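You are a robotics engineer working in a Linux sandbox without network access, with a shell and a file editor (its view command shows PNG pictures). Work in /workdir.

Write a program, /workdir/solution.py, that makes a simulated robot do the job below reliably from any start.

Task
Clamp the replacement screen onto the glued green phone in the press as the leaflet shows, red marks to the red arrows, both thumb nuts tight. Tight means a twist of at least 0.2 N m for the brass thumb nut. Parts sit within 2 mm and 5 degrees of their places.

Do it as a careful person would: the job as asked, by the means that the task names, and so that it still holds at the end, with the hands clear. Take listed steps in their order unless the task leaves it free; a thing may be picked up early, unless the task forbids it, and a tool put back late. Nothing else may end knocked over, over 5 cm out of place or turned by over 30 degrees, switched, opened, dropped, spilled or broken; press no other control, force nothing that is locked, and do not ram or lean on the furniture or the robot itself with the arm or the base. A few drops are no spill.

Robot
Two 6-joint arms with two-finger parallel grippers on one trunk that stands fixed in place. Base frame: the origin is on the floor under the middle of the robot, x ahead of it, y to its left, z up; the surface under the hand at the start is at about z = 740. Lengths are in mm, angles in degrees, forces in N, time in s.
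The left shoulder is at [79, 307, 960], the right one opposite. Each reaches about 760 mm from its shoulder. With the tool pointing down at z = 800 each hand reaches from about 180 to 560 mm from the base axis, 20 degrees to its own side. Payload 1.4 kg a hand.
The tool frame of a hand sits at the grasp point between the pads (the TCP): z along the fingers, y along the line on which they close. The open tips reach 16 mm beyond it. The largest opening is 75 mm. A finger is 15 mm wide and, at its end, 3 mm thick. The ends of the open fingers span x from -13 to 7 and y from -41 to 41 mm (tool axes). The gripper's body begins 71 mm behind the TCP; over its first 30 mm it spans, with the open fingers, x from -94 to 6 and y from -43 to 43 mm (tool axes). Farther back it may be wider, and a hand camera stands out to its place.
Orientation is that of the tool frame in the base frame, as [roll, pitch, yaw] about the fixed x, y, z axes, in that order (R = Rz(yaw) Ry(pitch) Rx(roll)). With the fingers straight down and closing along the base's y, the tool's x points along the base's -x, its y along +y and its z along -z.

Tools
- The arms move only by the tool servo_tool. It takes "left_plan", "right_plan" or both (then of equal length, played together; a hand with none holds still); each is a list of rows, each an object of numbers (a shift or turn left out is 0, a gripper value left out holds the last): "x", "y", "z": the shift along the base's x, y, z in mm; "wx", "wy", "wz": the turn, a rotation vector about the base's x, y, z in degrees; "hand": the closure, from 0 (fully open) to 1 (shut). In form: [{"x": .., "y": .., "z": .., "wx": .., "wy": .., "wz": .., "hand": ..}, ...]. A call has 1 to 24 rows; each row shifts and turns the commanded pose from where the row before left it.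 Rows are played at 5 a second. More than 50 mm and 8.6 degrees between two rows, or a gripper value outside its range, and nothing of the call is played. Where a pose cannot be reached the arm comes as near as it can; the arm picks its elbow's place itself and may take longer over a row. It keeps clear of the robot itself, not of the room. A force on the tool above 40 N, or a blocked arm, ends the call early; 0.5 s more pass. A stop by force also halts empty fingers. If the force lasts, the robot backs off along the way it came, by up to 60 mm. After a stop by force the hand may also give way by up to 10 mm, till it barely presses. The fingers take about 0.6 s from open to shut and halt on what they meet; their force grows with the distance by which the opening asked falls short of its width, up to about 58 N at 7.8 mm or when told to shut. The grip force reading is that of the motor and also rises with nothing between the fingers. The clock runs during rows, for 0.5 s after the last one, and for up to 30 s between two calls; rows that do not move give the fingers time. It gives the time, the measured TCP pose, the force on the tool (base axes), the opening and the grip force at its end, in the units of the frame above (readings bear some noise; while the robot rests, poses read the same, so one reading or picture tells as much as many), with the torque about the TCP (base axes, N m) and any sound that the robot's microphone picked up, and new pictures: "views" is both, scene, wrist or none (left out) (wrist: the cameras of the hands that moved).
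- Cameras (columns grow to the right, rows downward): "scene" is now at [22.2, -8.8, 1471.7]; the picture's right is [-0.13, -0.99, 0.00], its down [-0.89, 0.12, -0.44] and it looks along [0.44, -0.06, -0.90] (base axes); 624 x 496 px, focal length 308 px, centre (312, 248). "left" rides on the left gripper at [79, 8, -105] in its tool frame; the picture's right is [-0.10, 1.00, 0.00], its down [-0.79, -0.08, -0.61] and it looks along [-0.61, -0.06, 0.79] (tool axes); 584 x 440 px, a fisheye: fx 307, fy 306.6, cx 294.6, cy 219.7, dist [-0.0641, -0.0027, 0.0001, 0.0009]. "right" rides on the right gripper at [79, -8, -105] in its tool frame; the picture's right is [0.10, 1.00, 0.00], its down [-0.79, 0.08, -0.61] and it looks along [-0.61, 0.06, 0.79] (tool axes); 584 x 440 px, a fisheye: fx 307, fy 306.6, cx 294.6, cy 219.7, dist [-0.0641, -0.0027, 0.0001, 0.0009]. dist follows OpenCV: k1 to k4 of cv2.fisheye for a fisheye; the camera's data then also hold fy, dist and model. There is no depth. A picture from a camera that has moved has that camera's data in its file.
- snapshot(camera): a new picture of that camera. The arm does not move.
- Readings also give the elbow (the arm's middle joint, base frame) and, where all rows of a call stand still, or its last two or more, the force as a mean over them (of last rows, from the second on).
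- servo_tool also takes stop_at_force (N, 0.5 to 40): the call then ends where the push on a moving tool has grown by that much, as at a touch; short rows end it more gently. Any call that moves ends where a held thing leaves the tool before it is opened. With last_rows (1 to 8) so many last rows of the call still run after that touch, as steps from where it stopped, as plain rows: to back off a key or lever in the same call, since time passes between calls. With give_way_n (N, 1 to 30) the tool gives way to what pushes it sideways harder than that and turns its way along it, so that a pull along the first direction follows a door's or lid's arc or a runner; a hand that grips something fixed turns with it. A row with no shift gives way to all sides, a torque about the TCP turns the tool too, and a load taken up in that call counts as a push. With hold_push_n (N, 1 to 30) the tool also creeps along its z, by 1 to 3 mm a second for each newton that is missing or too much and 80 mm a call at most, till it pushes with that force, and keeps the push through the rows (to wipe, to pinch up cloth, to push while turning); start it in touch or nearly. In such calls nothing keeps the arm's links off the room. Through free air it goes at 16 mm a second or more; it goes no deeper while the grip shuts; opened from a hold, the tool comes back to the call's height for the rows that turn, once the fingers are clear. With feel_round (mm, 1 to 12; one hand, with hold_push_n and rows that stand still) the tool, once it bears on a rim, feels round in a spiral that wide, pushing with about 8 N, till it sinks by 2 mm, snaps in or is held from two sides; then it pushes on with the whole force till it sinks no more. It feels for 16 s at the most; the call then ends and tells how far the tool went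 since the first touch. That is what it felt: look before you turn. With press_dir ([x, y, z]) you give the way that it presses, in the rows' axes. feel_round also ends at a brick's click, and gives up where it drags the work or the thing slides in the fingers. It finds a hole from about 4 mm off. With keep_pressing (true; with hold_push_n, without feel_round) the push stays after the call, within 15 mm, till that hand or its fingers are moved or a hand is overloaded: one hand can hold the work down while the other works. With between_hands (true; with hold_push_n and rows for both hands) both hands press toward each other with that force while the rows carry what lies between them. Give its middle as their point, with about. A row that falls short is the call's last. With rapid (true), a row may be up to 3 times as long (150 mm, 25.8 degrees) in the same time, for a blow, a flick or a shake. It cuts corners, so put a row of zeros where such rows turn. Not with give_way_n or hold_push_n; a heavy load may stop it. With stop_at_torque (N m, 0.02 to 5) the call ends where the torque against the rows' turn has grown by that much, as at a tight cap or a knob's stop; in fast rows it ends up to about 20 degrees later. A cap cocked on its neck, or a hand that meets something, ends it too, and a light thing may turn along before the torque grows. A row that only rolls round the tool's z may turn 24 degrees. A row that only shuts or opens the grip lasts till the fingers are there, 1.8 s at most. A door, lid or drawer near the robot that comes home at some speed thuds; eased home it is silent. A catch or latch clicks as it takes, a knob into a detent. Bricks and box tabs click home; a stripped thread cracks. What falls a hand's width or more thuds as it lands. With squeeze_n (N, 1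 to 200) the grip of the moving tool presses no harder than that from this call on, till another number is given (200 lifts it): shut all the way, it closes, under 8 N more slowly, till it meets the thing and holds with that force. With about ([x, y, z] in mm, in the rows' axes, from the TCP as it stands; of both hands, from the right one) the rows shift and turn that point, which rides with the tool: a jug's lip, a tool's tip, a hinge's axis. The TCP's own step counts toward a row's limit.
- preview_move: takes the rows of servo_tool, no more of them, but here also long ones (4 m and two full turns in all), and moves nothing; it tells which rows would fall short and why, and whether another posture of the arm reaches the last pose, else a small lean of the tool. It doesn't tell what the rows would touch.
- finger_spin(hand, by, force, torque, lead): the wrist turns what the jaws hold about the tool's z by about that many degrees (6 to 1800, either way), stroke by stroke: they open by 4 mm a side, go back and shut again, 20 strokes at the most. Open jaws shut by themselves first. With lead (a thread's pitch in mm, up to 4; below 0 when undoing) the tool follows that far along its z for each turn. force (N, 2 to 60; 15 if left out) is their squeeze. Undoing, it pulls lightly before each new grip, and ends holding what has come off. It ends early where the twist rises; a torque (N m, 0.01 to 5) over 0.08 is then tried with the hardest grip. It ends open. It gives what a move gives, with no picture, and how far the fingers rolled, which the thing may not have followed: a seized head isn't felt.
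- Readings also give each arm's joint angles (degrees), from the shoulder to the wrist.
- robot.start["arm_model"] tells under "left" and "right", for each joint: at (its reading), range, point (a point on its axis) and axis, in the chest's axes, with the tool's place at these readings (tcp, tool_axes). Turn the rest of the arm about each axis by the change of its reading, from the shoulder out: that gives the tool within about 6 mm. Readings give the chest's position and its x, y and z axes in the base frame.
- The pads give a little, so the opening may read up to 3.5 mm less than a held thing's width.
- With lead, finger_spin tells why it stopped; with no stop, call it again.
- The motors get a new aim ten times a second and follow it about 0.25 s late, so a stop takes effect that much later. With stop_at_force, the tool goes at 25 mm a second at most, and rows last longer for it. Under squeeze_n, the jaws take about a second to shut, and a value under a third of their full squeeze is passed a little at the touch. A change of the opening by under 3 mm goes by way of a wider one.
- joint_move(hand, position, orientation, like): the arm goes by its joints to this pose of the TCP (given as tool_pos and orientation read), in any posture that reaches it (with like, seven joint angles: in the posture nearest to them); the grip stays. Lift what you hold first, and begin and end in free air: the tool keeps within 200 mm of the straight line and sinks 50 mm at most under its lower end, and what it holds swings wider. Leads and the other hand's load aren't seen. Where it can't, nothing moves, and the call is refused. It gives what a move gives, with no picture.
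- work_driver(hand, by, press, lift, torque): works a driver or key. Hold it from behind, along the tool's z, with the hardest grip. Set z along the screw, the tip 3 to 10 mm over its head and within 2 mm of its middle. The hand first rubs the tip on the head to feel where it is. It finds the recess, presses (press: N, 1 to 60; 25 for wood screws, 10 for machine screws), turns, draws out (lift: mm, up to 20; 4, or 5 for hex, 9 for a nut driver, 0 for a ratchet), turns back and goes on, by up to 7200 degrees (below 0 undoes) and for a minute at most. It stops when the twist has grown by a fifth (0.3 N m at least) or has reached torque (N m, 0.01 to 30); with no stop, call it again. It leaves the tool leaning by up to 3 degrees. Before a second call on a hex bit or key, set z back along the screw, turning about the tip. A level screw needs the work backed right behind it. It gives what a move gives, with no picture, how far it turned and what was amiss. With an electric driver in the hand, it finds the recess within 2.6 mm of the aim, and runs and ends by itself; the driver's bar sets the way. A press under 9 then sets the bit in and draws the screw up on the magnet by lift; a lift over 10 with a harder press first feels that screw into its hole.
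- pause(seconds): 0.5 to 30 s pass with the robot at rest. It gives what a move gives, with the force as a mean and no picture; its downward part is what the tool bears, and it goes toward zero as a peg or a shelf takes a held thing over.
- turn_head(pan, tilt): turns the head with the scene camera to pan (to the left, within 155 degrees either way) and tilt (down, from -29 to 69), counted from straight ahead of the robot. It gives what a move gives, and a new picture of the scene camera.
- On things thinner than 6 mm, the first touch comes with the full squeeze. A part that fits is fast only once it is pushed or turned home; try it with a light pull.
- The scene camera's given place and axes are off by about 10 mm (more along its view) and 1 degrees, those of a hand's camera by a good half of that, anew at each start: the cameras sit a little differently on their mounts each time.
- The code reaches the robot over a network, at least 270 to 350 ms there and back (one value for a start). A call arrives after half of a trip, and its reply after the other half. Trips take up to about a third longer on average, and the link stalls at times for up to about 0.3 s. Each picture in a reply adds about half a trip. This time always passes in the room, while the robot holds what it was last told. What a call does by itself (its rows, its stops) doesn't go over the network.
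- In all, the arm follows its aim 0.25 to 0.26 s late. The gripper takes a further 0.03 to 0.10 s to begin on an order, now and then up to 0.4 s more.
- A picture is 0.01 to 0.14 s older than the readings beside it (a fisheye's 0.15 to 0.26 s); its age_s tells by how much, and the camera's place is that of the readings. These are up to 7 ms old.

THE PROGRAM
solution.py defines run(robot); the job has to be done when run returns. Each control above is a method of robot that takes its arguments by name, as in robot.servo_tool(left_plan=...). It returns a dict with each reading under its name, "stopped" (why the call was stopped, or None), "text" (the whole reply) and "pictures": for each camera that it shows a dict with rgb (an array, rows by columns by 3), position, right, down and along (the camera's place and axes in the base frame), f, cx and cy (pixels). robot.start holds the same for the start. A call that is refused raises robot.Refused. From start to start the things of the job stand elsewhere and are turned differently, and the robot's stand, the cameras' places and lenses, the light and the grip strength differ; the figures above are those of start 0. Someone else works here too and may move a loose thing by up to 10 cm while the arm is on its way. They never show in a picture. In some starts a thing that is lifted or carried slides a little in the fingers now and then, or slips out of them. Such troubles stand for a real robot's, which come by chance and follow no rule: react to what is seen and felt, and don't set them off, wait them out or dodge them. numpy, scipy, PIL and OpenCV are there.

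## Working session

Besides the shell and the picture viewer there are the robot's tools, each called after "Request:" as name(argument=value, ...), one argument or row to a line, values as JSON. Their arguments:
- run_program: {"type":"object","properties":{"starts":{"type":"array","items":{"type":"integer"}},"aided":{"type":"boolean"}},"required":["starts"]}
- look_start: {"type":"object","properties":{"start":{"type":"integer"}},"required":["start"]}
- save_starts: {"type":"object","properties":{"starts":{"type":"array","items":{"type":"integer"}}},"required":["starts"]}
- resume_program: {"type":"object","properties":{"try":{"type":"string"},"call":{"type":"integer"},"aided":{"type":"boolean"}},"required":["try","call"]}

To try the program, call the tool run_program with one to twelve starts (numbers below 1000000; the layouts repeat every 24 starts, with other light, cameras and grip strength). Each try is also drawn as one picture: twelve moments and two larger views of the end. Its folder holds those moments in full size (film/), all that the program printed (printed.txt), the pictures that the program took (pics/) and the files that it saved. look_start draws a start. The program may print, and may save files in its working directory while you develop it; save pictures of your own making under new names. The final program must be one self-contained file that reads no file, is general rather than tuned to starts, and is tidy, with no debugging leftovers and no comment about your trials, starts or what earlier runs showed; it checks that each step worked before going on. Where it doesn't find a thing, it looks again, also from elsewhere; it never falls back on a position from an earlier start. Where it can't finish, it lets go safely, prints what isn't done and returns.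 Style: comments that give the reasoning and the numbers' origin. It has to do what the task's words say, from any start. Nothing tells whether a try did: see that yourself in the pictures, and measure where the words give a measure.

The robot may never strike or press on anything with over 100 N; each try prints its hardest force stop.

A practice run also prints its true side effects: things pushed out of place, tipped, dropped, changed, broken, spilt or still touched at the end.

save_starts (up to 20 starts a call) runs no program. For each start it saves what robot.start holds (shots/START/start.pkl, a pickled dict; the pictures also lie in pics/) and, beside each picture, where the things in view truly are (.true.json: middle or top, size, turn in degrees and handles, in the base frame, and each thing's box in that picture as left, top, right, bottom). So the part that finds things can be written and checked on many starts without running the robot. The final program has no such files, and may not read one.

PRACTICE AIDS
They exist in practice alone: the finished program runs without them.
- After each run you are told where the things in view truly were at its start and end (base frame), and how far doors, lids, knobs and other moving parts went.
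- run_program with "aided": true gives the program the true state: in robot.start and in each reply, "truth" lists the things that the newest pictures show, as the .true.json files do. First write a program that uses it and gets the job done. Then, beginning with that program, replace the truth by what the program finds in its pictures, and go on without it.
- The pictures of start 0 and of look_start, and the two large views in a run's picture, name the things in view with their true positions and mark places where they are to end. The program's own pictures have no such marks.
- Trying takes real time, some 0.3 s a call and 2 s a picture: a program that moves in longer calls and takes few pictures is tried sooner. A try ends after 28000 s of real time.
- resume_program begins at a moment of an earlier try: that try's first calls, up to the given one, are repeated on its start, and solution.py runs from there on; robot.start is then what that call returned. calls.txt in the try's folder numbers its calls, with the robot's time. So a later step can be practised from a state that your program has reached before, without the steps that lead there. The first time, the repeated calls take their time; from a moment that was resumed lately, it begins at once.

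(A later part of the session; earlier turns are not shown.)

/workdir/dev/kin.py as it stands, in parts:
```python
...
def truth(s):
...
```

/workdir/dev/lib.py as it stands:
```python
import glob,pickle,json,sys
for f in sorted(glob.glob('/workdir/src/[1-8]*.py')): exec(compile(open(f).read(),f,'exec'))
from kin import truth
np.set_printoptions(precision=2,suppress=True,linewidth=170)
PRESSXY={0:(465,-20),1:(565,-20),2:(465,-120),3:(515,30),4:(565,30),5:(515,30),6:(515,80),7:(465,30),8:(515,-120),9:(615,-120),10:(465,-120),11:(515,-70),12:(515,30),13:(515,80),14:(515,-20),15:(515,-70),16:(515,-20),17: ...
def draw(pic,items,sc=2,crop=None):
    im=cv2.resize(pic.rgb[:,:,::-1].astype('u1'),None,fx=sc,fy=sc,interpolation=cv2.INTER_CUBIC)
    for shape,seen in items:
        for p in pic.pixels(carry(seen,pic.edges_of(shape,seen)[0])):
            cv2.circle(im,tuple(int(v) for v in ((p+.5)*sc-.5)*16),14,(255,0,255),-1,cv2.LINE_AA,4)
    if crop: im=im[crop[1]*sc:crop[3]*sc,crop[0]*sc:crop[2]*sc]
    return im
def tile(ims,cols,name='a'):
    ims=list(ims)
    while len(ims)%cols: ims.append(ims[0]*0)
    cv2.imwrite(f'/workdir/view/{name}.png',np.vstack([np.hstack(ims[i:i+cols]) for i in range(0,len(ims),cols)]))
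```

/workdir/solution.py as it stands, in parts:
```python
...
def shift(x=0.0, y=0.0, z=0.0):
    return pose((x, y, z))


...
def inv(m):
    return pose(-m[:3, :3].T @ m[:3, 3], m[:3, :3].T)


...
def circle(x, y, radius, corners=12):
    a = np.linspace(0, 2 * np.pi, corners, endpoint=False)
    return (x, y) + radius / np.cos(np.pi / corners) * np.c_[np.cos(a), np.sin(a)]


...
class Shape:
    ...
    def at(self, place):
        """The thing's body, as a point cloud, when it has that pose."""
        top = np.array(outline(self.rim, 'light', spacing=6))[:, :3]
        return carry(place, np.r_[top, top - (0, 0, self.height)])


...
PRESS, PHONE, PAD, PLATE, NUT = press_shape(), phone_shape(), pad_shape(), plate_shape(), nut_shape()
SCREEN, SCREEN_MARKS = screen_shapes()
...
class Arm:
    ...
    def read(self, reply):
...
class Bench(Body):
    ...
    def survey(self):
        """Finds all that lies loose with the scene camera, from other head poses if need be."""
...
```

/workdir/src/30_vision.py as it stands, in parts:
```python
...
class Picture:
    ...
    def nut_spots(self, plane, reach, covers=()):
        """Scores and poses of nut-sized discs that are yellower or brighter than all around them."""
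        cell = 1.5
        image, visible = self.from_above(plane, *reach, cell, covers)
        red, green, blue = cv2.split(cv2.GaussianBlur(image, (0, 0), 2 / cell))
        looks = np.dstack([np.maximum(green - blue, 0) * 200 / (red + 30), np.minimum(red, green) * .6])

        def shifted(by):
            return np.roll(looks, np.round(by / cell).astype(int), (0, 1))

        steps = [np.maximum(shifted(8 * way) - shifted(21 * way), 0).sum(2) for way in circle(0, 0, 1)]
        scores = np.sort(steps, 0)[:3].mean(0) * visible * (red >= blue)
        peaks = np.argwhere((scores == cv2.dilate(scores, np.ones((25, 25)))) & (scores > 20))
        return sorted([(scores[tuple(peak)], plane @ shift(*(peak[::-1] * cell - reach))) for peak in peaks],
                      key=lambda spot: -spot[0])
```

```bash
        top = max([PARTS[shape].top for shape in self.stack], default=0)
        depth = NUT_DEPTH if self.on_stud else min(20, STUD_TOP - top - 3)
        self.look_at_studs(30, 30, goal)
        views, moves = self.look_at_studs(26, 8, goal), {}
        middle, tools = self.places[PRESS], {}
        for arm in self.arms:
            self.places[PRESS] = views[arm]
            end = goal @ inv(middle) @ self.stud(arm)
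            moves[arm], tools[arm] = (end - self.stud(arm))[:2, 3], self.on_stud_pose(arm, depth, end)
            arm.go(over(tools[arm], 25), .5).go(tools[arm], .2).wait()
        for arm in self.arms:
            self.settle(arm, tools[arm], 2, 2)
        for arm in self.arms:
            arm.open_to(0, 4)
        # On tight nuts the grip is too light to undo them: 7 N on a 27 mm head is under 0.2 N m.
        self.play(squeeze_n=7 if self.on_stud else 25)
        if not all(arm.grips(NUT.width if arm in self.on_stud else 6) for arm in self.arms):
            raise Trouble('a hand has missed its stud')
        self.drag(moves)
        self.places[PRESS] = goal
        for arm in self.arms:
            self.see_press(arm, self.look(arm), 25)
        if apart(self.places[PRESS], goal) > 20:
            raise Trouble('the press has not come along')

    def work_tilt(self, press, margin):
        """The least tilt with which both hands lay parts into a press that stands there, if they
        also reach straight down onto their nuts; else None."""
        studs = {arm: shift(*(press @ inv(self.places[PRESS]) @ self.stud(arm))[:3, 3]) for arm in self.arms}
        if all(arm.reaches(pinch(stud, 0, arm.bearing(stud)), margin=margin) for arm, stud in studs.items()):
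            for tilt in (8, 12, 16, 20):
                if all(arm.reaches(pinch(press, 0, 90 - 90 * arm.side, tilt), margin=margin) for arm in self.arms):
                    return tilt

    def draw_press_near(self):
        press = self.places[PRESS]
        if (self.work_tilt(press, 5) or 99) <= 16:
            return
        boards = [hull_of(board.at(self.places[board]), board.at(self.pull_for(shape) @ self.places[board]))
                  for shape, board in ((SCREEN, GREY_BOARD), (PLATE, BLACK_BOARD))]
        # The table is known to go on as far as the nearest thing on it.
        nearest = min([board[:, 0, 0].min() for board in boards] + [nut[0, 3] for nut in self.nuts])
        options = []
        for x, y in itertools.product(np.arange(max(nearest + 15, 370), 500, 10), range(-100, 101, 10)):
            spot = flat(x, y, PRESS_TOP, yaw_of(self.home))
            tilt = self.work_tilt(spot, 12)
            if tilt:
                way = hull_of(PRESS.at(press), *[PRESS.at(shift(y=aside) @ spot) for aside in (-15, 15)])
                overlap = sum(cv2.intersectConvexConvex(way, board)[0] for board in boards)
                options.append((apart(press, spot) + 6 * tilt + overlap / 5, spot))
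        if not options:
            raise Trouble('there is no room for the press within reach')
        spot = min(options, key=lambda option: option[0])[1]
        self.park(*self.arms)
        self.clear_way(PRESS.at(press), PRESS.at(spot))
        self.slide_press(spot)

    # -------- the parts

    def pull_for(self, shape):
        """The shift toward its arm that brings a loose part within reach."""
        where = self.places[shape]
        arm = self.arm_for(self.places[PARTS[shape].board])
        if shape not in self.stack:
            way = (arm.foot - where)[:2, 3] / apart(arm.foot, where)
            for length in range(0, 150, 5):
                if self.grip_on(arm, shape, shift(*way * length) @ where, 12) is not None:
                    return shift(*way * (length + 15 if length else 0))
        return np.eye(4)

    def slide_board(self, board, move):
        """Shifts a board by a rib of its front row, which is free by then."""
        where = self.places[board]
        arm = self.arm_for(where)
        row = min(part.row for part in PARTS.values() if part.board is board)
        rib = min((flat(x, row, RIB_TOP - BOARD_TOP, 90) for x in (-RIB_X, RIB_X)), key=lambda rib: apart(where @ rib, arm.foot))
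        tilt = self.reach_out(arm, 5, *[shift(*(place @ rib)[:3, 3]) for place in (where, move @ where)]) + 3
        arm.open_to(45).travel(aloft(pinch(where @ rib, 5, 0, tilt)))
        where = level(arm.camera @ self.see(arm, self.look(arm), board, where, 30, LYING).seen, BOARD_TOP)
        tool = pinch(where @ rib, 5.5, 0, tilt)
        self.settle(arm.open_to(30).travel(over(tool, 12)).go(tool, .15).wait(), tool, 3, 1)
        arm.open_to(0, 3)
        self.play(squeeze_n=30)
        if not arm.grips(6):
            raise Trouble(f'the fingers have missed the rib of the {board.name}')
        before = arm.tool
        self.drag({arm: move[:2, 3]})
        move, area = shift(*(arm.tool - before)[:2, 3]), hull_of(board.at(where))
        self.pulled[board] = move @ self.pulled.get(board, np.eye(4))
        self.places[board] = where
        self.places = {shape: move @ place if outside(area, place) < 0 else place for shape, place in self.places.items()}
        self.nuts = [move @ nut if nut[2, 3] > TABLE + NUT_HEIGHT and outside(area, nut) < 20 else nut for nut in self.nuts]

    def pick_part(self, arm, shape, tilt):
        where = self.places[shape]
        arm.open_to(75)
        for above, reach in ((60, 45), (14, 6)):
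            tool = self.grip_on(arm, shape, where, tilt)
            if tool is None:
                return False
            arm.travel(over(tool, above)) if reach > 10 else arm.go(over(tool, above), .5)
            self.places[shape] = where = self.see_part(arm, self.look(arm), shape, where, reach)
        tool = self.grip_on(arm, shape, where, tilt)
        if tool is not None:
            self.grasp(arm, tool, shape, where, PARTS[shape].squeeze)
        return tool is not None

    def check_load(self, arm, picture):
        """Close over the phone the screen's dark rim is lost, so it is fitted only if its marks have moved."""
        if arm.load is SCREEN:
            marks = arm.mount @ self.see(arm, picture, SCREEN_MARKS, arm.tool @ arm.held, 6, LYING).seen
            if np.linalg.norm(carry(marks, (-54, 0, 0)) - carry(arm.held, (-54, 0, 0))) < .5:
                return
        self.see_load(arm, picture)

    def place_part(self, arm, shape):
        part = PARTS[shape]
        seat = level(self.stack[PHONE] if shape is SCREEN else np.eye(4), part.top)

        def tool(above):
            return over(self.places[PRESS] @ seat @ inv(arm.held), above)

        def misfit(reach=6):
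            picture = self.look(arm)
            self.see_load(arm, picture) if reach > 6 else self.check_load(arm, picture)
            return inv(self.see_press(arm, picture, reach) @ seat) @ arm.tool @ arm.held

        def worst(off):     # how far the part's ends lie aside
            return max(apart(off @ shift(x), shift(x)) for x in (-shape.length / 2, shape.length / 2))

        def is_in(off):
            return shape.at(off)[:, 2].max() < part.guide - 1.5

        hover = max(part.gap, part.guide + 2 if part.guide else 0)
        arm.travel(aloft(tool(hover + 15)))
        misfit(10 if shape is PLATE else 30)
        arm.go(tool(hover + 8), .3)
        misfit()
        arm.go(tool(hover), .1).wait()
        for attempt in range(10):
            self.settle(arm, tool(hover), .4, 1)
            off = misfit()
            print('misfit', to_step(off), worst(off), arm.force)  #DEV
            if worst(off) > .7 + .05 * attempt:
                continue
            if not part.guide:
                break
            arm.go(tool(max(part.guide - 6, 0)), .05)
            off = misfit()
            print('lowered', to_step(off), shape.at(off)[:, 2].max(), arm.force)  #DEV
            if is_in(off):
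                self.settle(arm.go(tool(part.gap), .1).wait(), tool(part.gap), 3, 1.5, 3)
                break
            arm.go(tool(hover + 3)).go(tool(hover), .05).wait()
        else:
            raise Trouble(f'the {shape.name} could not be lined up')
        self.let_go(arm)
        picture = self.look(arm)
        self.stack[shape] = seat
        press = self.see_press(arm, picture)
        fit = self.see(arm, picture, *((SCREEN_MARKS, press @ seat, 8, LYING) if shape is SCREEN else (shape, press @ seat, 8)))
        self.stack[shape] = inv(press) @ arm.camera @ fit.seen
        print('RESULT', shape.name, to_step(inv(seat) @ self.stack[shape]))  #DEV

    def lay(self, shape):
        board = PARTS[shape].board
        arm = self.arm_for(self.places[board])
        self.draw_press_near()
        self.park(*[other for other in self.arms if other is not arm])
        tilt = self.work_tilt(self.places[PRESS], 8) or 20
        for _ in range(3):
            if self.pick_part(arm, shape, tilt):
                return self.place_part(arm, shape)
            move = self.pull_for(shape)
            self.clear_way(board.at(self.places[board]), board.at(move @ self.places[board]))
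            self.slide_board(board, move)
        raise Trouble(f'the {shape.name} lies out of reach')

    # -------- the nuts

    def put_nut_on(self, side):
        """Sets a loose nut on the stud on one arm's side; it slides 9 mm down before the thread takes."""
        stud = self.stud(side)

        def easiest():
            return min(((self.reach_out(arm, NUT_DEPTH, nut, stud), apart(nut, stud), arm, nut)
                        for arm in self.arms for nut in self.nuts), key=lambda way: (way[0], way[2] is not side, way[1]))

        if easiest()[0] > 25:
            self.park(self.left)
            self.shelve_nut(easiest()[3])
        tilt, _, arm, nut = easiest()
        self.park(*[other for other in self.arms if other is not arm])
        self.pick_nut(arm, nut, tilt)

        def tool(above):
            return self.facing(arm, over(self.stud(side), NUT_HEIGHT + above)) @ inv(arm.held)

        arm.travel(tool(18))
        for reach in (30, 6):
            picture = self.look(arm)
            self.see_load(arm, picture)
            print('held', to_step(arm.held))  #DEV
            self.see_plate(arm, picture, reach)
            self.settle(arm.go(tool(3), .2).wait(), tool(3), .6, 1.5)
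        arm.go(tool(-9), .05).wait()
        self.play()
        print('nut down', arm.tool[:3, 3] - tool(0)[:3, 3], arm.force)  #DEV
        self.let_go(arm)
        self.on_stud.append(side)
        self.see_nut(arm, self.look(arm), over(self.stud(side), 6.5), 6)

    def see_plate(self, arm, picture, reach):
        covers = [NUT.at(arm.tool @ arm.held)] if arm.load else []
        fit = self.see(arm, picture, PLATE, self.places[PRESS] @ level(self.stack[PLATE], PARTS[PLATE].top), reach, covers=covers)
        arm.learn(PLATE, fit, PRESS_TOP + PARTS[PLATE].top)
        self.places[PRESS] = level(level(arm.camera @ fit.seen) @ inv(level(self.stack[PLATE])), PRESS_TOP)

EOF
python3 - <<'EOF'
def sub(f,a,b):
    s=open(f).read();assert a in s,(f,a);open(f,'w').write(s.replace(a,b))
sub('/workdir/src/40_arm.py','''    def wait(self, rows=1):''','''    def slacken(self):
        """Takes back what the aim lies beyond the place where the arm is held."""
        now = self.goal = self.joints
        aim = self.aim
        self.go_joints(now)
        return self

    def wait(self, rows=1):''')
s=open('/workdir/src/40_arm.py').read()
s=s.replace('''        aim = np.clip(goal + lag, -JOINT_LIMITS - .8, JOINT_LIMITS + .8)
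''','''        self.goal = goal
        return self.aim_at(np.clip(goal + lag, -JOINT_LIMITS - .8, JOINT_LIMITS + .8), pace)

    def aim_at(self, aim, pace):
''').replace("        self.aim, self.goal = aim, goal\n","        self.aim = aim\n").replace('''        now = self.goal = self.joints
        aim = self.aim
        self.go_joints(now)
        return self
''','''        return self.aim_at(self.joints, .3)
''').replace("        self.load, self.held = None, None       # the shape in the fingers, and its pose in the tool frame\n","        # The shape in the fingers, its pose in the tool frame, and where it lay.\n        self.load = self.held = self.taken_from = None\n")
open('/workdir/src/40_arm.py','w').write(s)
sub('/workdir/src/50_job.py',"        self.scene_error = np.eye(4) ","        self.pulled = {}                # how far each board has been shifted\n        self.scene_error = np.eye(4) ")
EOF
cat >> dev/dbg.py <<'EOF'
def tr(j,tag=''):
    T=j.robot.last.get('truth') or []
    print('  TRUTH',tag,'; '.join('%s %s %d t%d'%(t['name'].split()[-1] if 'board' not in t['name'] else t['name'][:5],','.join('%d'%v for v in t['centre']),t['yaw'],t['tilt']) for t in T if 'leaflet' not in t['name']))
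def save(j,name):
    pickle.dump(dict(arms=[(a.belief,a.doubt,a.mount) for a in j.arms],places={k.name:v for k,v in j.places.items()},stack={k.name:v for k,v in j.stack.items()},pulled={k.name:v for k,v in j.pulled.items()},nuts=j.nuts,on_stud=[a.name for a in j.on_stud],home=j.home,scene_error=j.scene_error),open(name+'.pkl','wb'))
    print('STATE',name,'at call',_N[0],'clock',j.robot.last.get('clock'))
def restore(j,S):
    SH={v.name:v for v in globals().values() if isinstance(v,Shape)}
    for a,s in zip(j.arms,S['arms']): a.belief,a.doubt,a.mount=s;j.retake_aim(a)
    for k in ('places','stack','pulled'): setattr(j,k,{SH[n]:v for n,v in S[k].items()})
    j.nuts,j.home,j.scene_error=S['nuts'],S['home'],S['scene_error'];j.on_stud=[getattr(j,n) for n in S['on_stud']]
def _wrap(name):
    f=getattr(Job,name)
    def g(self,*a,**k):
        print('==',name,[getattr(x,'name',None) or (x[:3,3].round().tolist() if hasattr(x,'shape') and x.shape==(4,4) else x) for x in a],'call',_N[0])
        try: return f(self,*a,**k)
        finally: tr(self,name)
    setattr(Job,name,g)
for _k in ('begin','survey','slide_press','slide_board','shelve_nut','pick_nut','pick_part','place_part','put_nut_on'): _wrap(_k)
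EOF
sed -i "s/^    print('  TRUTH'/    if T: print('  TRUTH'/; s/ok=_settle(self,arm,tool,\*a,\*\*k)/_settle(self,arm,tool,*a,**k)/; s/settle {ok} in/settle in/; s/;return ok$//" dev/dbg.py
cat > dev/e10.py <<'EOF'
def run(robot):
    j=Job(Spy(robot));j.begin()
    for shape in PARTS: j.lay(shape);save(j,shape.name)
    for a in (j.right,j.left): j.put_nut_on(a)
    save(j,'nuts')
EOF
(cat src/[1-8]*.py dev/dbg.py dev/e10.py) > solution.py
cat > dev/a21.py <<'EOF'
# offline: survey + planning on the saved scene pictures
import sys;sys.path.insert(0,'dev')
from lib import *
import time
class R: pass
class Stop(Exception): pass
ims=[]
for s in range(24,48):
    r=R();r.start=pickle.load(open(f'shots/{s-24}/start.pkl','rb'));j=Job(r);T=truth(s-24)
    p=Picture(pickle.load(open(glob.glob(f'runs/01[67]_start{s}/survey.pkl')[0],'rb'))['pictures']['scene']);t0=time.time()
    off=pickle.load(open('dev/surveys.pkl','rb'))[s]['press'][:2,3]-PRESSXY[s-24]
    m=j.find_things(p,shift(*-off)@p.camera);j.home=j.places[PRESS];t1=time.time()
    nut=[min((np.hypot(*(n[:2,3]-t['centre'][:2])).round(),n[2,3]-t['foot_top_z'][1]) for t in T['nut']) for n in j.nuts]
    log=[];j.shelve_nut=lambda n:log.append('shelve t%s'%j.reach_out(j.right,8,n));goal=[j.places[PRESS]];j.slide_press=goal.append
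    j.draw_press_near();g=goal[-1]
    print(s,m and m.name,[(int(a),int(b)) for a,b in nut],PRESSXY[s-24],'->',g[:2,3].round(),j.work_tilt(g,8),log,'pull',[int(np.hypot(*j.pull_for(k)[:2,3])) for k in PARTS],'nut tilt',[min(j.reach_out(a,8,n) for a in j.arms) for n in j.nuts],round(t1-t0),round(time.time()-t1))
    im=np.full((170,330,3),255,'u1');px=lambda P:np.c_[165-P[:,1]/3.6,(800-P[:,0])/3.6].astype('i4')
    for sh,pl,c in [(k,v,(0,0,0)) for k,v in j.places.items()]+[(NUT,n,(0,140,255)) for n in j.nuts]+[(PRESS,g,(0,0,255))]+[(PARTS[k].board,j.pull_for(k)@j.places[PARTS[k].board],(255,0,0)) for k in (SCREEN,PLATE)]:
        cv2.polylines(im,[cv2.convexHull(px(sh.at(pl)))],True,c)
    cv2.putText(im,str(s-24),(2,14),0,.5,(0,0,0));ims.append(im)
tile(ims,4)
EOF
python3 dev/a21.py
```

```text
24 None [(10, 0), (17, 0)] (465, -20) -> [465. -23.] None [] pull [0, 0, 0, 0] nut tilt [0, 0] 7 0
25 None [(3, 0), (7, 0)] (565, -20) -> [460.   0.] 8 [] pull [0, 0, 0, 80] nut tilt [0, 0] 7 1
26 None [(5, 0), (2, 0)] (465, -120) -> [400. -70.] 8 ['shelve t0'] pull [0, 0, 0, 0] nut tilt [18, 0] 7 1
27 None [(5, 0), (4, 0)] (515, 30) -> [460.   0.] 8 [] pull [0, 30, 0, 0] nut tilt [0, 42] 7 1
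28 None [(1, 0), (308, 0)] (565, 30) -> [460.   0.] 8 [] pull [0, 0, 0, 0] nut tilt [0, 48] 7 1
29 None [(4, 0), (7, 0)] (515, 30) -> [460.   0.] 8 [] pull [0, 0, 0, 45] nut tilt [0, 0] 8 1
30 None [(5, 0), (3, 0)] (515, 80) -> [450.  20.] 8 ['shelve t9'] pull [0, 0, 0, 60] nut tilt [0, 27] 7 1
31 None [(7, 0), (18, 0)] (465, 30) -> [440.  30.] 8 [] pull [0, 0, 0, 0] nut tilt [0, 9] 7 1
32 None [(12, 0), (8, 0)] (515, -120) -> [430. -40.] 8 [] pull [0, 0, 0, 0] nut tilt [0, 24] 7 1
33 None [(8, 0), (13, 0)] (615, -120) -> [440. -30.] 8 ['shelve t0'] pull [0, 25, 0, 75] nut tilt [0, 6] 6 1
34 None [(7, 0), (18, 0)] (465, -120) -> [400. -70.] 8 [] pull [0, 0, 0, 0] nut tilt [0, inf] 7 1
35 None [(7, 0), (4, 0)] (515, -70) -> [450. -20.] 8 [] pull [0, 0, 0, 0] nut tilt [0, 42] 7 0
36 None [(2, 0), (0, 0)] (515, 30) -> [460.   0.] 8 [] pull [0, 0, 0, 0] nut tilt [0, 33] 7 1
37 None [(8, 0), (6, 0)] (515, 80) -> [450.  20.] 8 ['shelve t15'] pull [0, 0, 0, 0] nut tilt [0, 15] 7 1
38 None [(4, 0), (5, 0)] (515, -20) -> [460.   0.] 8 [] pull [0, 0, 0, 39] nut tilt [0, 0] 7 1
39 None [(10, 0), (7, 0)] (515, -70) -> [450. -20.] 8 [] pull [0, 0, 0, 60] nut tilt [0, 0] 7 1
40 None [(1, 0), (4, 0)] (515, -20) -> [460.   0.] 8 [] pull [0, 0, 0, 0] nut tilt [0, 24] 7 1
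41 None [(4, 0), (4, 0)] (515, -120) -> [400. -70.] 8 [] pull [0, 20, 0, 0] nut tilt [0, 24] 7 1
42 None [(6, 0), (19, 0)] (515, -20) -> [460.   0.] 8 ['shelve t0'] pull [0, 0, 0, 34] nut tilt [0, 0] 7 0
43 None [(5, 0), (4, 0)] (515, 30) -> [460.   0.] 8 [] pull [0, 0, 0, 0] nut tilt [0, 18] 6 0
44 None [(2, 0), (3, 0)] (515, 30) -> [460.   0.] 8 [] pull [0, 0, 0, 0] nut tilt [0, 27] 6 0
45 None [(8, 0), (4, 0)] (515, -70) -> [450. -20.] 8 [] pull [0, 0, 0, 0] nut tilt [0, 15] 6 1
46 None [(5, 0), (6, 0)] (515, -70) -> [450. -20.] 8 [] pull [0, 0, 0, 0] nut tilt [0, 0] 7 1
47 None [(3, 0), (2, 0)] (565, 30) -> [460.   0.] 8 [] pull [0, 0, 0, 45] nut tilt [0, 0] 6 1
```

View /workdir/view/a.png

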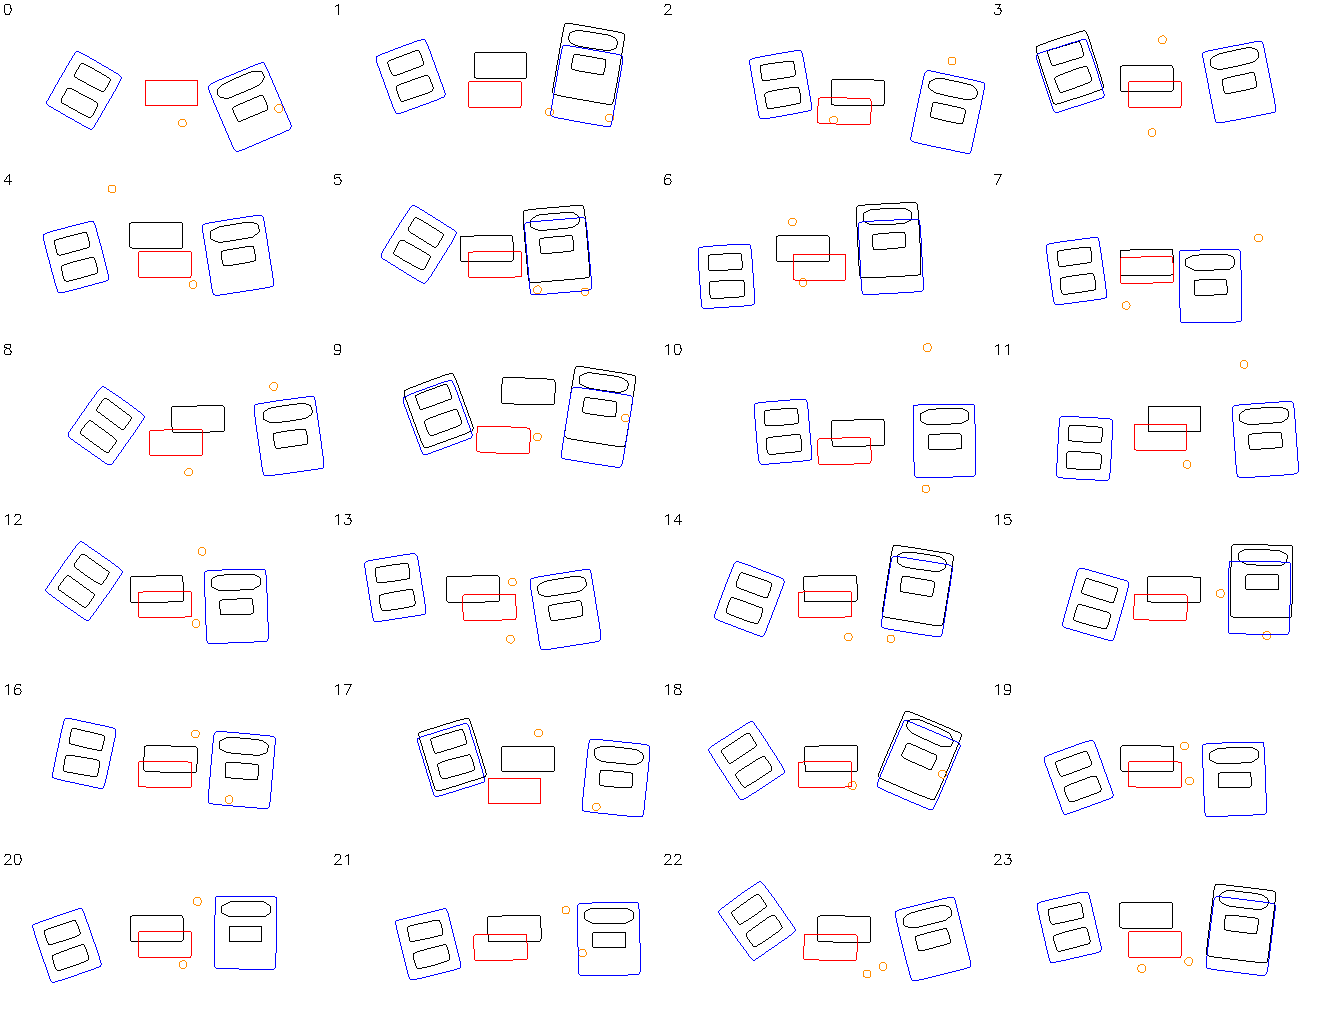

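```bash
cd /workdir && cat > dev/sub.py <<'EOF'
def sub(f,a,b):
    f='/workdir/'+f;s=open(f).read();assert s.count(a)==1,(f,a,s.count(a));open(f,'w').write(s.replace(a,b))
def cut(f,a,b,new):
    f='/workdir/'+f;s=open(f).read();i=s.index(a);k=s.index(b,i+1) if b else len(s);open(f,'w').write(s[:i]+new+s[k:])
EOF
cd dev && python3 - <<'EOF'
from sub import *
sub('src/30_vision.py','''        scores = np.sort(steps, 0)[:3].mean(0) * visible * (red >= blue)
''','''        hole = np.min([shifted(7 * way)[..., 1] for way in circle(0, 0, 1, 6)], 0) - looks[..., 1]
        # The leaflet shows nuts too, but on paper that is paler than the table.
        hue, light = np.median(looks[visible], 0)
        paper = cv2.blur(((looks[..., 0] < .6 * hue) & (looks[..., 1] > light)).astype('f4'), (60, 60))
        scores = (np.sort(steps, 0)[:3].mean(0) + np.clip(hole, -15, 15)) * (visible & (red >= blue) & (paper < .25))
''')
EOF
cd .. && cat > dev/a18.py <<'EOF'
import sys;sys.path.insert(0,'dev')
from lib import *
ALL=pickle.load(open('dev/surveys.pkl','rb'))
for s in range(24,48):
    r=pickle.load(open(glob.glob(f'runs/01[67]_start{s}/survey.pkl')[0],'rb'));p=Picture(r['pictures']['scene']);T=truth(s-24);P=ALL[s]
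    off=P['pad'][:2,3]-T['pad']['centre'][:2]
    cov=[sh.at(inv(p.camera)@P[k]) for k,sh in (('phone',PHONE),('pad',PAD),('screen',SCREEN),('plate',PLATE))]
    out=[]
    for sc,seen in p.nut_spots(inv(p.camera)@shift(500,0,753),(320,580),cov)[:4]:
        w=(p.camera@seen)[:2,3]-off;d=min(np.hypot(*(w-n['centre'][:2])) for n in T['nut'])
        out.append('%3d %s'%(sc,'ok' if d<25 else str(w.round())))
    print(s,' | '.join(out))
EOF
python3 dev/a18.py; (cat src/[1-8]*.py dev/dbg.py dev/e10.py) > solution.py
```

```text
24 104 ok |  62 ok
25  96 ok |  60 ok
26  60 ok |  49 ok |  31 [793. 197.]
27  76 ok |  54 ok |  22 [ 788. -483.]
28  78 ok |  43 ok
29  95 ok |  64 ok
30 103 ok |  56 ok
31  94 ok |  60 ok
32  96 ok |  54 ok
33  87 ok |  59 ok
34  57 ok |  48 ok
35 107 ok |  54 ok
36  85 ok |  55 ok |  20 [533. -40.]
37  81 ok |  63 ok
38  98 ok |  66 ok
39  67 ok |  59 ok
40 137 ok |  59 ok
41 106 ok |  55 ok
42  93 ok |  68 ok
43  88 ok |  58 ok
44  88 ok |  55 ok |  20 [540. -45.]
45  77 ok |  49 ok
46  98 ok |  96 ok |  23 [ 768. -570.]
47  88 ok |  79 ok
```

Request:
run_program(
  starts=[0,1,2,6],
  aided=true,
)

```text
start 0: the program crashed; ended at 93 s after 49 calls; force stops 0; side effects: none; picture: runs/018_start0/film.png
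truly, at the start (base frame, mm): glued green phone middle [439.0, 298.0, 757.0], turned -120.0 degrees; replacement screen middle [522.0, 250.0, 754.0], turned -120.0 degrees; yellow rubber pad middle [415.0, -297.0, 756.0], turned -68.0 degrees; blue pressure plate middle [496.0, -263.0, 757.0], turned -68.0 degrees; brass thumb nut middle [411.0, -393.0, 753.0], turned 101.0 degrees; brass thumb nut middle [365.0, -57.0, 747.0], turned -20.0 degrees; black press board middle [418.0, -295.0, 747.0], turned -68.0 degrees; screen press base middle [465.0, -20.0, 765.0], turned -90.0 degrees; grey screen board middle [479.0, 275.0, 746.0], turned -120.0 degrees
truly, at the end (base frame, mm): glued green phone middle [465.0, -20.0, 758.0], turned -90.0 degrees; replacement screen middle [522.0, 250.0, 754.0], turned -120.0 degrees; yellow rubber pad middle [415.0, -297.0, 756.0], turned -68.0 degrees; blue pressure plate middle [496.0, -263.0, 757.0], turned -68.0 degrees; brass thumb nut middle [411.0, -393.0, 753.0], turned 101.0 degrees; brass thumb nut middle [365.0, -57.0, 747.0], turned -20.0 degrees; screen press base middle [465.0, -20.0, 765.0], turned -90.0 degrees; black press board middle [418.0, -295.0, 747.0], turned -68.0 degrees; grey screen board middle [479.0, 275.0, 746.0], turned -120.0 degrees; press leaflet middle [773.0, -45.0, 873.0], turned -82.0 degrees
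.02 -0.1   0.  ]
  TRUTH place_part phone 465,-20,758 -90 t0; screen 522,250,754 -120 t0; pad 415,-297,756 -68 t0; plate 496,-263,757 -68 t0; nut 411,-393,753 101 t0; nut 365,-57,747 -20 t0; base 465,-20,765 -90 t0; black 418,-295,747 -68 t0; grey  479,275,746 -120 t0
STATE phone at call 43 clock None
== slide_press [[450.0, -20.0, 755.0]] call 43
  see#46 l press score 0.66 share 0.76 hits 196 at [467.79 -15.99 753.3    0.35   0.43 -91.63] vs guess [-2.36 -4.11 -1.7  -0.05  0.49 -0.04] off [-0.06 -0.1   0.07 -1.1  -1.49  0.81]
  see#47 r press score 0.76 share 0.92 hits 218 at [461.49 -14.   754.93  -0.05  -0.07 -91.45] vs guess [ -3.93 -10.33  -0.07   0.01  -0.07  -0.89] off [-0.01 -0.06  0.07  0.6  -1.27  0.1 ]
  see#49 l press score 0.34 share 0.39 hits 70 at [467.66 -13.09 743.88   3.41  -3.53 -90.25] vs guess [ -2.86   1.02 -11.12   4.42  -0.04   0.68] off [-0.   -0.29  0.17 -1.58 -1.47 -0.21]
  TRUTH slide_press phone 465,-20,758 -90 t0; screen 522,250,754 -120 t0; pad 415,-297,756 -68 t0; plate 496,-263,757 -68 t0; nut 411,-393,753 101 t0; nut 365,-57,747 -20 t0; base 465,-20,765 -90 t0; black 418,-295,747 -68 t0; grey  479,275,746 -120 t0
Traceback (most recent call last):
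  File "solution.py", line 1181, in run
    for shape in PARTS: j.lay(shape);save(j,shape.name)
                        ~~~~~^^^^^^^
  File "solution.py", line 1077, in lay
    self.draw_press_near()
    ~~~~~~~~~~~~~~~~~~~~^^
  File "solution.py", line 965, in draw_press_near
    self.slide_press(spot)
    ~~~~~~~~~~~~~~~~^^^^^^
  File "solution.py", line 1175, in g
    try: return f(self,*a,**k)
                ~^^^^^^^^^^^^^
  File "solution.py", line 913, in slide_press
    views, moves = self.look_at_studs(26, 8, goal), {}
                   ~~~~~~~~~~~~~~~~~~^^^^^^^^^^^^^
  File "solution.py", line 905, in look_at_studs
    views = {arm: level(self.see_press(arm, self.look(arm), reach), PRESS_TOP) for arm in self.arms}
                        ~~~~~~~~~~~~~~^^^^^^^^^^^^^^^^^^^^^^^^^^^^
  File "solution.py", line 757, in see_press
    fit = self.see(arm, picture, PRESS, press, reach, covers=covers)
  File "solution.py", line 749, in see
    raise Trouble(f'the {shape.name} is not where it was expected')
<run_path>.Trouble: the press is not where it was expected

start 1: the program crashed; ended at 37 s after 14 calls; force stops 0; side effects: none; picture: runs/018_start1/film.png
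truly, at the start (base frame, mm): glued green phone middle [486.0, 288.0, 757.0], turned -70.0 degrees; replacement screen middle [576.0, 322.0, 754.0], turned -70.0 degrees; yellow rubber pad middle [572.0, -336.0, 756.0], turned -100.0 degrees; blue pressure plate middle [659.0, -350.0, 757.0], turned -100.0 degrees; brass thumb nut middle [399.0, -197.0, 747.0], turned -81.0 degrees; brass thumb nut middle [382.0, -411.0, 747.0], turned 89.0 degrees; screen press base middle [565.0, -20.0, 765.0], turned -90.0 degrees; grey screen board middle [529.0, 304.0, 746.0], turned -70.0 degrees; black press board middle [576.0, -336.0, 747.0], turned -100.0 degrees
truly, at the end (base frame, mm): glued green phone middle [486.0, 288.0, 757.0], turned -70.0 degrees; replacement screen middle [576.0, 322.0, 754.0], turned -70.0 degrees; yellow rubber pad middle [572.0, -336.0, 756.0], turned -100.0 degrees; blue pressure plate middle [659.0, -350.0, 757.0], turned -100.0 degrees; brass thumb nut middle [399.0, -197.0, 747.0], turned -81.0 degrees; screen press base middle [565.0, -20.0, 765.0], turned -90.0 degrees; press leaflet middle [807.0, 41.0, 873.0], turned -95.0 degrees; black press board middle [576.0, -336.0, 747.0], turned -100.0 degrees; grey screen board middle [529.0, 304.0, 746.0], turned -70.0 degrees
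0 t0; nut 399,-197,747 -81 t0; nut 382,-411,747 89 t0; base 565,-20,765 -90 t0; black 576,-336,747 -100 t0; grey  529,304,746 -70 t0
== slide_press [[460.0, 0.0, 755.0]] call 7
  see#10 l press score 0.66 share 0.81 hits 215 at [552.61 -25.38 755.14  -0.04  -0.08 -90.84] vs guess [ 4.82 -9.66  0.14  0.03 -0.07  0.47] off [ 0.   -0.13  0.36  2.06  0.39 -0.16]
  see#11 r press score 0.63 share 0.83 hits 219 at [572.63 -17.37 754.03  -0.05  -0.2  -91.69] vs guess [-8.13 19.81 -0.97  0.09 -0.16 -0.97] off [-0.    0.02 -0.27 -1.22 -0.27  0.16]
  see#13 l press score 0.47 share 0.80 hits 212 at [553.85 -25.32 756.83   0.1   -0.28 -90.75] vs guess [ 5.01 -7.6   1.83  0.24 -0.11 -0.06] off [-0.01 -0.11  0.31  2.12  0.3  -0.27]
  see#14 r press score 0.33 share 0.29 hits 75 at [562.12 -18.26 749.14   3.59   4.42 -88.49] vs guess [-6.79  8.74 -5.86 -0.57  5.11  2.22] off [ 0.09 -0.1  -0.15 -1.27 -0.72 -0.68]
  TRUTH slide_press phone 486,288,757 -70 t0; screen 576,322,754 -70 t0; pad 572,-336,756 -100 t0; plate 659,-350,757 -100 t0; nut 399,-197,747 -81 t0; nut 382,-411,747 89 t0; base 565,-20,765 -90 t0; black 576,-336,747 -100 t0; grey  529,304,746 -70 t0
Traceback (most recent call last):
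  File "solution.py", line 1181, in run
    for shape in PARTS: j.lay(shape);save(j,shape.name)
                        ~~~~~^^^^^^^
  File "solution.py", line 1077, in lay
    self.draw_press_near()
    ~~~~~~~~~~~~~~~~~~~~^^
  File "solution.py", line 965, in draw_press_near
    self.slide_press(spot)
    ~~~~~~~~~~~~~~~~^^^^^^
  File "solution.py", line 1175, in g
    try: return f(self,*a,**k)
                ~^^^^^^^^^^^^^
  File "solution.py", line 913, in slide_press
    views, moves = self.look_at_studs(26, 8, goal), {}
                   ~~~~~~~~~~~~~~~~~~^^^^^^^^^^^^^
  File "solution.py", line 905, in look_at_studs
    views = {arm: level(self.see_press(arm, self.look(arm), reach), PRESS_TOP) for arm in self.arms}
                        ~~~~~~~~~~~~~~^^^^^^^^^^^^^^^^^^^^^^^^^^^^
  File "solution.py", line 757, in see_press
    fit = self.see(arm, picture, PRESS, press, reach, covers=covers)
  File "solution.py", line 749, in see
    raise Trouble(f'the {shape.name} is not where it was expected')
<run_path>.Trouble: the press is not where it was expected

start 2: the program crashed; ended at 63 s after 24 calls; force stops 0; side effects: none; picture: runs/018_start2/film.png
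truly, at the start (base frame, mm): glued green phone middle [450.0, 147.0, 757.0], turned -79.0 degrees; replacement screen middle [544.0, 165.0, 754.0], turned -79.0 degrees; yellow rubber pad middle [399.0, -442.0, 756.0], turned -101.0 degrees; blue pressure plate middle [485.0, -459.0, 757.0], turned -101.0 degrees; brass thumb nut middle [369.0, -33.0, 747.0], turned 141.0 degrees; brass thumb nut middle [585.0, -456.0, 747.0], turned -159.0 degrees; screen press base middle [465.0, -120.0, 765.0], turned -90.0 degrees; black press board middle [403.0, -443.0, 747.0], turned -101.0 degrees; grey screen board middle [495.0, 155.0, 746.0], turned -79.0 degrees
truly, at the end (base frame, mm): glued green phone middle [450.0, 147.0, 757.0], turned -79.0 degrees; replacement screen middle [544.0, 165.0, 754.0], turned -79.0 degrees; yellow rubber pad middle [399.0, -442.0, 756.0], turned -101.0 degrees; blue pressure plate middle [485.0, -459.0, 757.0], turned -101.0 degrees; brass thumb nut middle [306.0, -432.0, 753.0], turned 72.0 degrees; brass thumb nut middle [585.0, -456.0, 747.0], turned -159.0 degrees; screen press base middle [465.0, -120.0, 765.0], turned -90.0 degrees; grey screen board middle [495.0, 155.0, 746.0], turned -79.0 degrees; black press board middle [403.0, -443.0, 747.0], turned -101.0 degrees; press leaflet middle [769.0, -26.0, 873.0], turned -93.0 degrees
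 -0.96 -0.05 -0.53  0.31 -0.33]
  TRUTH shelve_nut phone 450,147,757 -79 t0; screen 544,165,754 -79 t0; pad 399,-442,756 -101 t0; plate 485,-459,757 -101 t0; nut 306,-432,753 72 t0; nut 585,-456,747 -159 t0; black 403,-443,747 -101 t0; base 465,-120,765 -90 t0; grey  495,155,746 -79 t0
== slide_press [[400.0, -70.0, 755.0]] call 19
  see#21 l press score 0.63 share 0.82 hits 216 at [ 454.94 -128.59  755.44    0.28   -0.35  -88.42] vs guess [ 7.35 -2.35  0.44  0.4  -0.05 -1.66] off [ 0.01 -0.1   0.34  1.84  1.12 -0.3 ]
  see#22 r press score 0.75 share 0.86 hits 223 at [ 457.82 -111.52  755.07   -0.09    0.05  -85.24] vs guess [-16.48   4.93   0.07  -0.09  -0.03   4.  ] off [-0.01 -0.1  -0.16 -0.27 -2.58  0.13]
  see#24 l press score 0.42 share 0.46 hits 120 at [ 456.05 -121.45  752.09    1.7    -1.77  -89.02] vs guess [ 1.54 -0.74 -2.91  2.21 -0.08 -1.23] off [ 0.11 -0.06  0.31  1.94  1.52  0.54]
  TRUTH slide_press phone 450,147,757 -79 t0; screen 544,165,754 -79 t0; pad 399,-442,756 -101 t0; plate 485,-459,757 -101 t0; nut 306,-432,753 72 t0; nut 585,-456,747 -159 t0; base 465,-120,765 -90 t0; grey  495,155,746 -79 t0; black 403,-443,747 -101 t0
Traceback (most recent call last):
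  File "solution.py", line 1181, in run
    for shape in PARTS: j.lay(shape);save(j,shape.name)
                        ~~~~~^^^^^^^
  File "solution.py", line 1077, in lay
    self.draw_press_near()
    ~~~~~~~~~~~~~~~~~~~~^^
  File "solution.py", line 965, in draw_press_near
    self.slide_press(spot)
    ~~~~~~~~~~~~~~~~^^^^^^
  File "solution.py", line 1175, in g
    try: return f(self,*a,**k)
                ~^^^^^^^^^^^^^
  File "solution.py", line 913, in slide_press
    views, moves = self.look_at_studs(26, 8, goal), {}
                   ~~~~~~~~~~~~~~~~~~^^^^^^^^^^^^^
  File "solution.py", line 905, in look_at_studs
    views = {arm: level(self.see_press(arm, self.look(arm), reach), PRESS_TOP) for arm in self.arms}
                        ~~~~~~~~~~~~~~^^^^^^^^^^^^^^^^^^^^^^^^^^^^
  File "solution.py", line 757, in see_press
    fit = self.see(arm, picture, PRESS, press, reach, covers=covers)
  File "solution.py", line 749, in see
    raise Trouble(f'the {shape.name} is not where it was expected')
<run_path>.Trouble: the press is not where it was expected

start 6: the program crashed; ended at 60 s after 23 calls; force stops 0; side effects: none; picture: runs/018_start6/film.png
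truly, at the start (base frame, mm): glued green phone middle [376.0, 351.0, 757.0], turned -86.0 degrees; replacement screen middle [472.0, 357.0, 754.0], turned -86.0 degrees; yellow rubber pad middle [549.0, -232.0, 756.0], turned -87.0 degrees; blue pressure plate middle [636.0, -227.0, 757.0], turned -87.0 degrees; brass thumb nut middle [616.0, 117.0, 747.0], turned -88.0 degrees; brass thumb nut middle [399.0, 80.0, 747.0], turned 22.0 degrees; screen press base middle [515.0, 80.0, 765.0], turned -90.0 degrees; grey screen board middle [422.0, 354.0, 746.0], turned -86.0 degrees; black press board middle [553.0, -232.0, 747.0], turned -87.0 degrees
truly, at the end (base frame, mm): glued green phone middle [376.0, 351.0, 757.0], turned -86.0 degrees; replacement screen middle [472.0, 357.0, 754.0], turned -86.0 degrees; yellow rubber pad middle [549.0, -232.0, 756.0], turned -87.0 degrees; blue pressure plate middle [636.0, -227.0, 757.0], turned -87.0 degrees; brass thumb nut middle [616.0, 117.0, 747.0], turned -88.0 degrees; brass thumb nut middle [474.0, -235.0, 753.0], turned -18.0 degrees; screen press base middle [515.0, 80.0, 765.0], turned -90.0 degrees; grey screen board middle [422.0, 354.0, 746.0], turned -86.0 degrees; black press board middle [553.0, -232.0, 747.0], turned -87.0 degrees; press leaflet middle [839.0, 165.0, 873.0], turned -90.0 degrees
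0.86  0.83 -0.74 -0.07  0.24 -0.07]
  TRUTH shelve_nut phone 376,351,757 -86 t0; screen 472,357,754 -86 t0; pad 549,-232,756 -87 t0; plate 636,-227,757 -87 t0; nut 616,117,747 -88 t0; nut 474,-235,753 -18 t0; black 553,-232,747 -87 t0; grey  422,354,746 -86 t0; base 515,80,765 -90 t0; carton 860,-450,770 -87 t0
== slide_press [[450.0, 20.0, 755.0]] call 18
  see#20 l press score 0.64 share 0.84 hits 213 at [528.48  80.43 755.93  -0.17   0.11 -90.39] vs guess [ 1.67 12.88  0.93 -0.17 -0.04 -0.77] off [-0.01 -0.08 -0.67 -2.53 -0.83  0.11]
  see#21 r press score 0.70 share 0.83 hits 219 at [501.48  83.26 755.71   0.01   0.12 -88.79] vs guess [ -2.35 -28.07   0.71  -0.07   0.08   1.35] off [-0.01 -0.05  0.5   2.35 -0.49  0.31]
  see#23 l press score 0.28 share 0.27 hits 71 at [521.93  86.84 748.77   0.5    0.04 -89.99] vs guess [-5.04  5.78 -6.23  0.3   0.34 -0.26] off [ 0.04  0.02 -0.73 -2.62 -0.9  -0.1 ]
  TRUTH slide_press phone 376,351,757 -86 t0; screen 472,357,754 -86 t0; pad 549,-232,756 -87 t0; plate 636,-227,757 -87 t0; nut 616,117,747 -88 t0; nut 474,-235,753 -18 t0; base 515,80,765 -90 t0; grey  422,354,746 -86 t0; black 553,-232,747 -87 t0
Traceback (most recent call last):
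  File "solution.py", line 1181, in run
    for shape in PARTS: j.lay(shape);save(j,shape.name)
                        ~~~~~^^^^^^^
  File "solution.py", line 1077, in lay
    self.draw_press_near()
    ~~~~~~~~~~~~~~~~~~~~^^
  File "solution.py", line 965, in draw_press_near
    self.slide_press(spot)
    ~~~~~~~~~~~~~~~~^^^^^^
  File "solution.py", line 1175, in g
    try: return f(self,*a,**k)
                ~^^^^^^^^^^^^^
  File "solution.py", line 913, in slide_press
    views, moves = self.look_at_studs(26, 8, goal), {}
                   ~~~~~~~~~~~~~~~~~~^^^^^^^^^^^^^
  File "solution.py", line 905, in look_at_studs
    views = {arm: level(self.see_press(arm, self.look(arm), reach), PRESS_TOP) for arm in self.arms}
                        ~~~~~~~~~~~~~~^^^^^^^^^^^^^^^^^^^^^^^^^^^^
  File "solution.py", line 757, in see_press
    fit = self.see(arm, picture, PRESS, press, reach, covers=covers)
  File "solution.py", line 749, in see
    raise Trouble(f'the {shape.name} is not where it was expected')
<run_path>.Trouble: the press is not where it was expected
```

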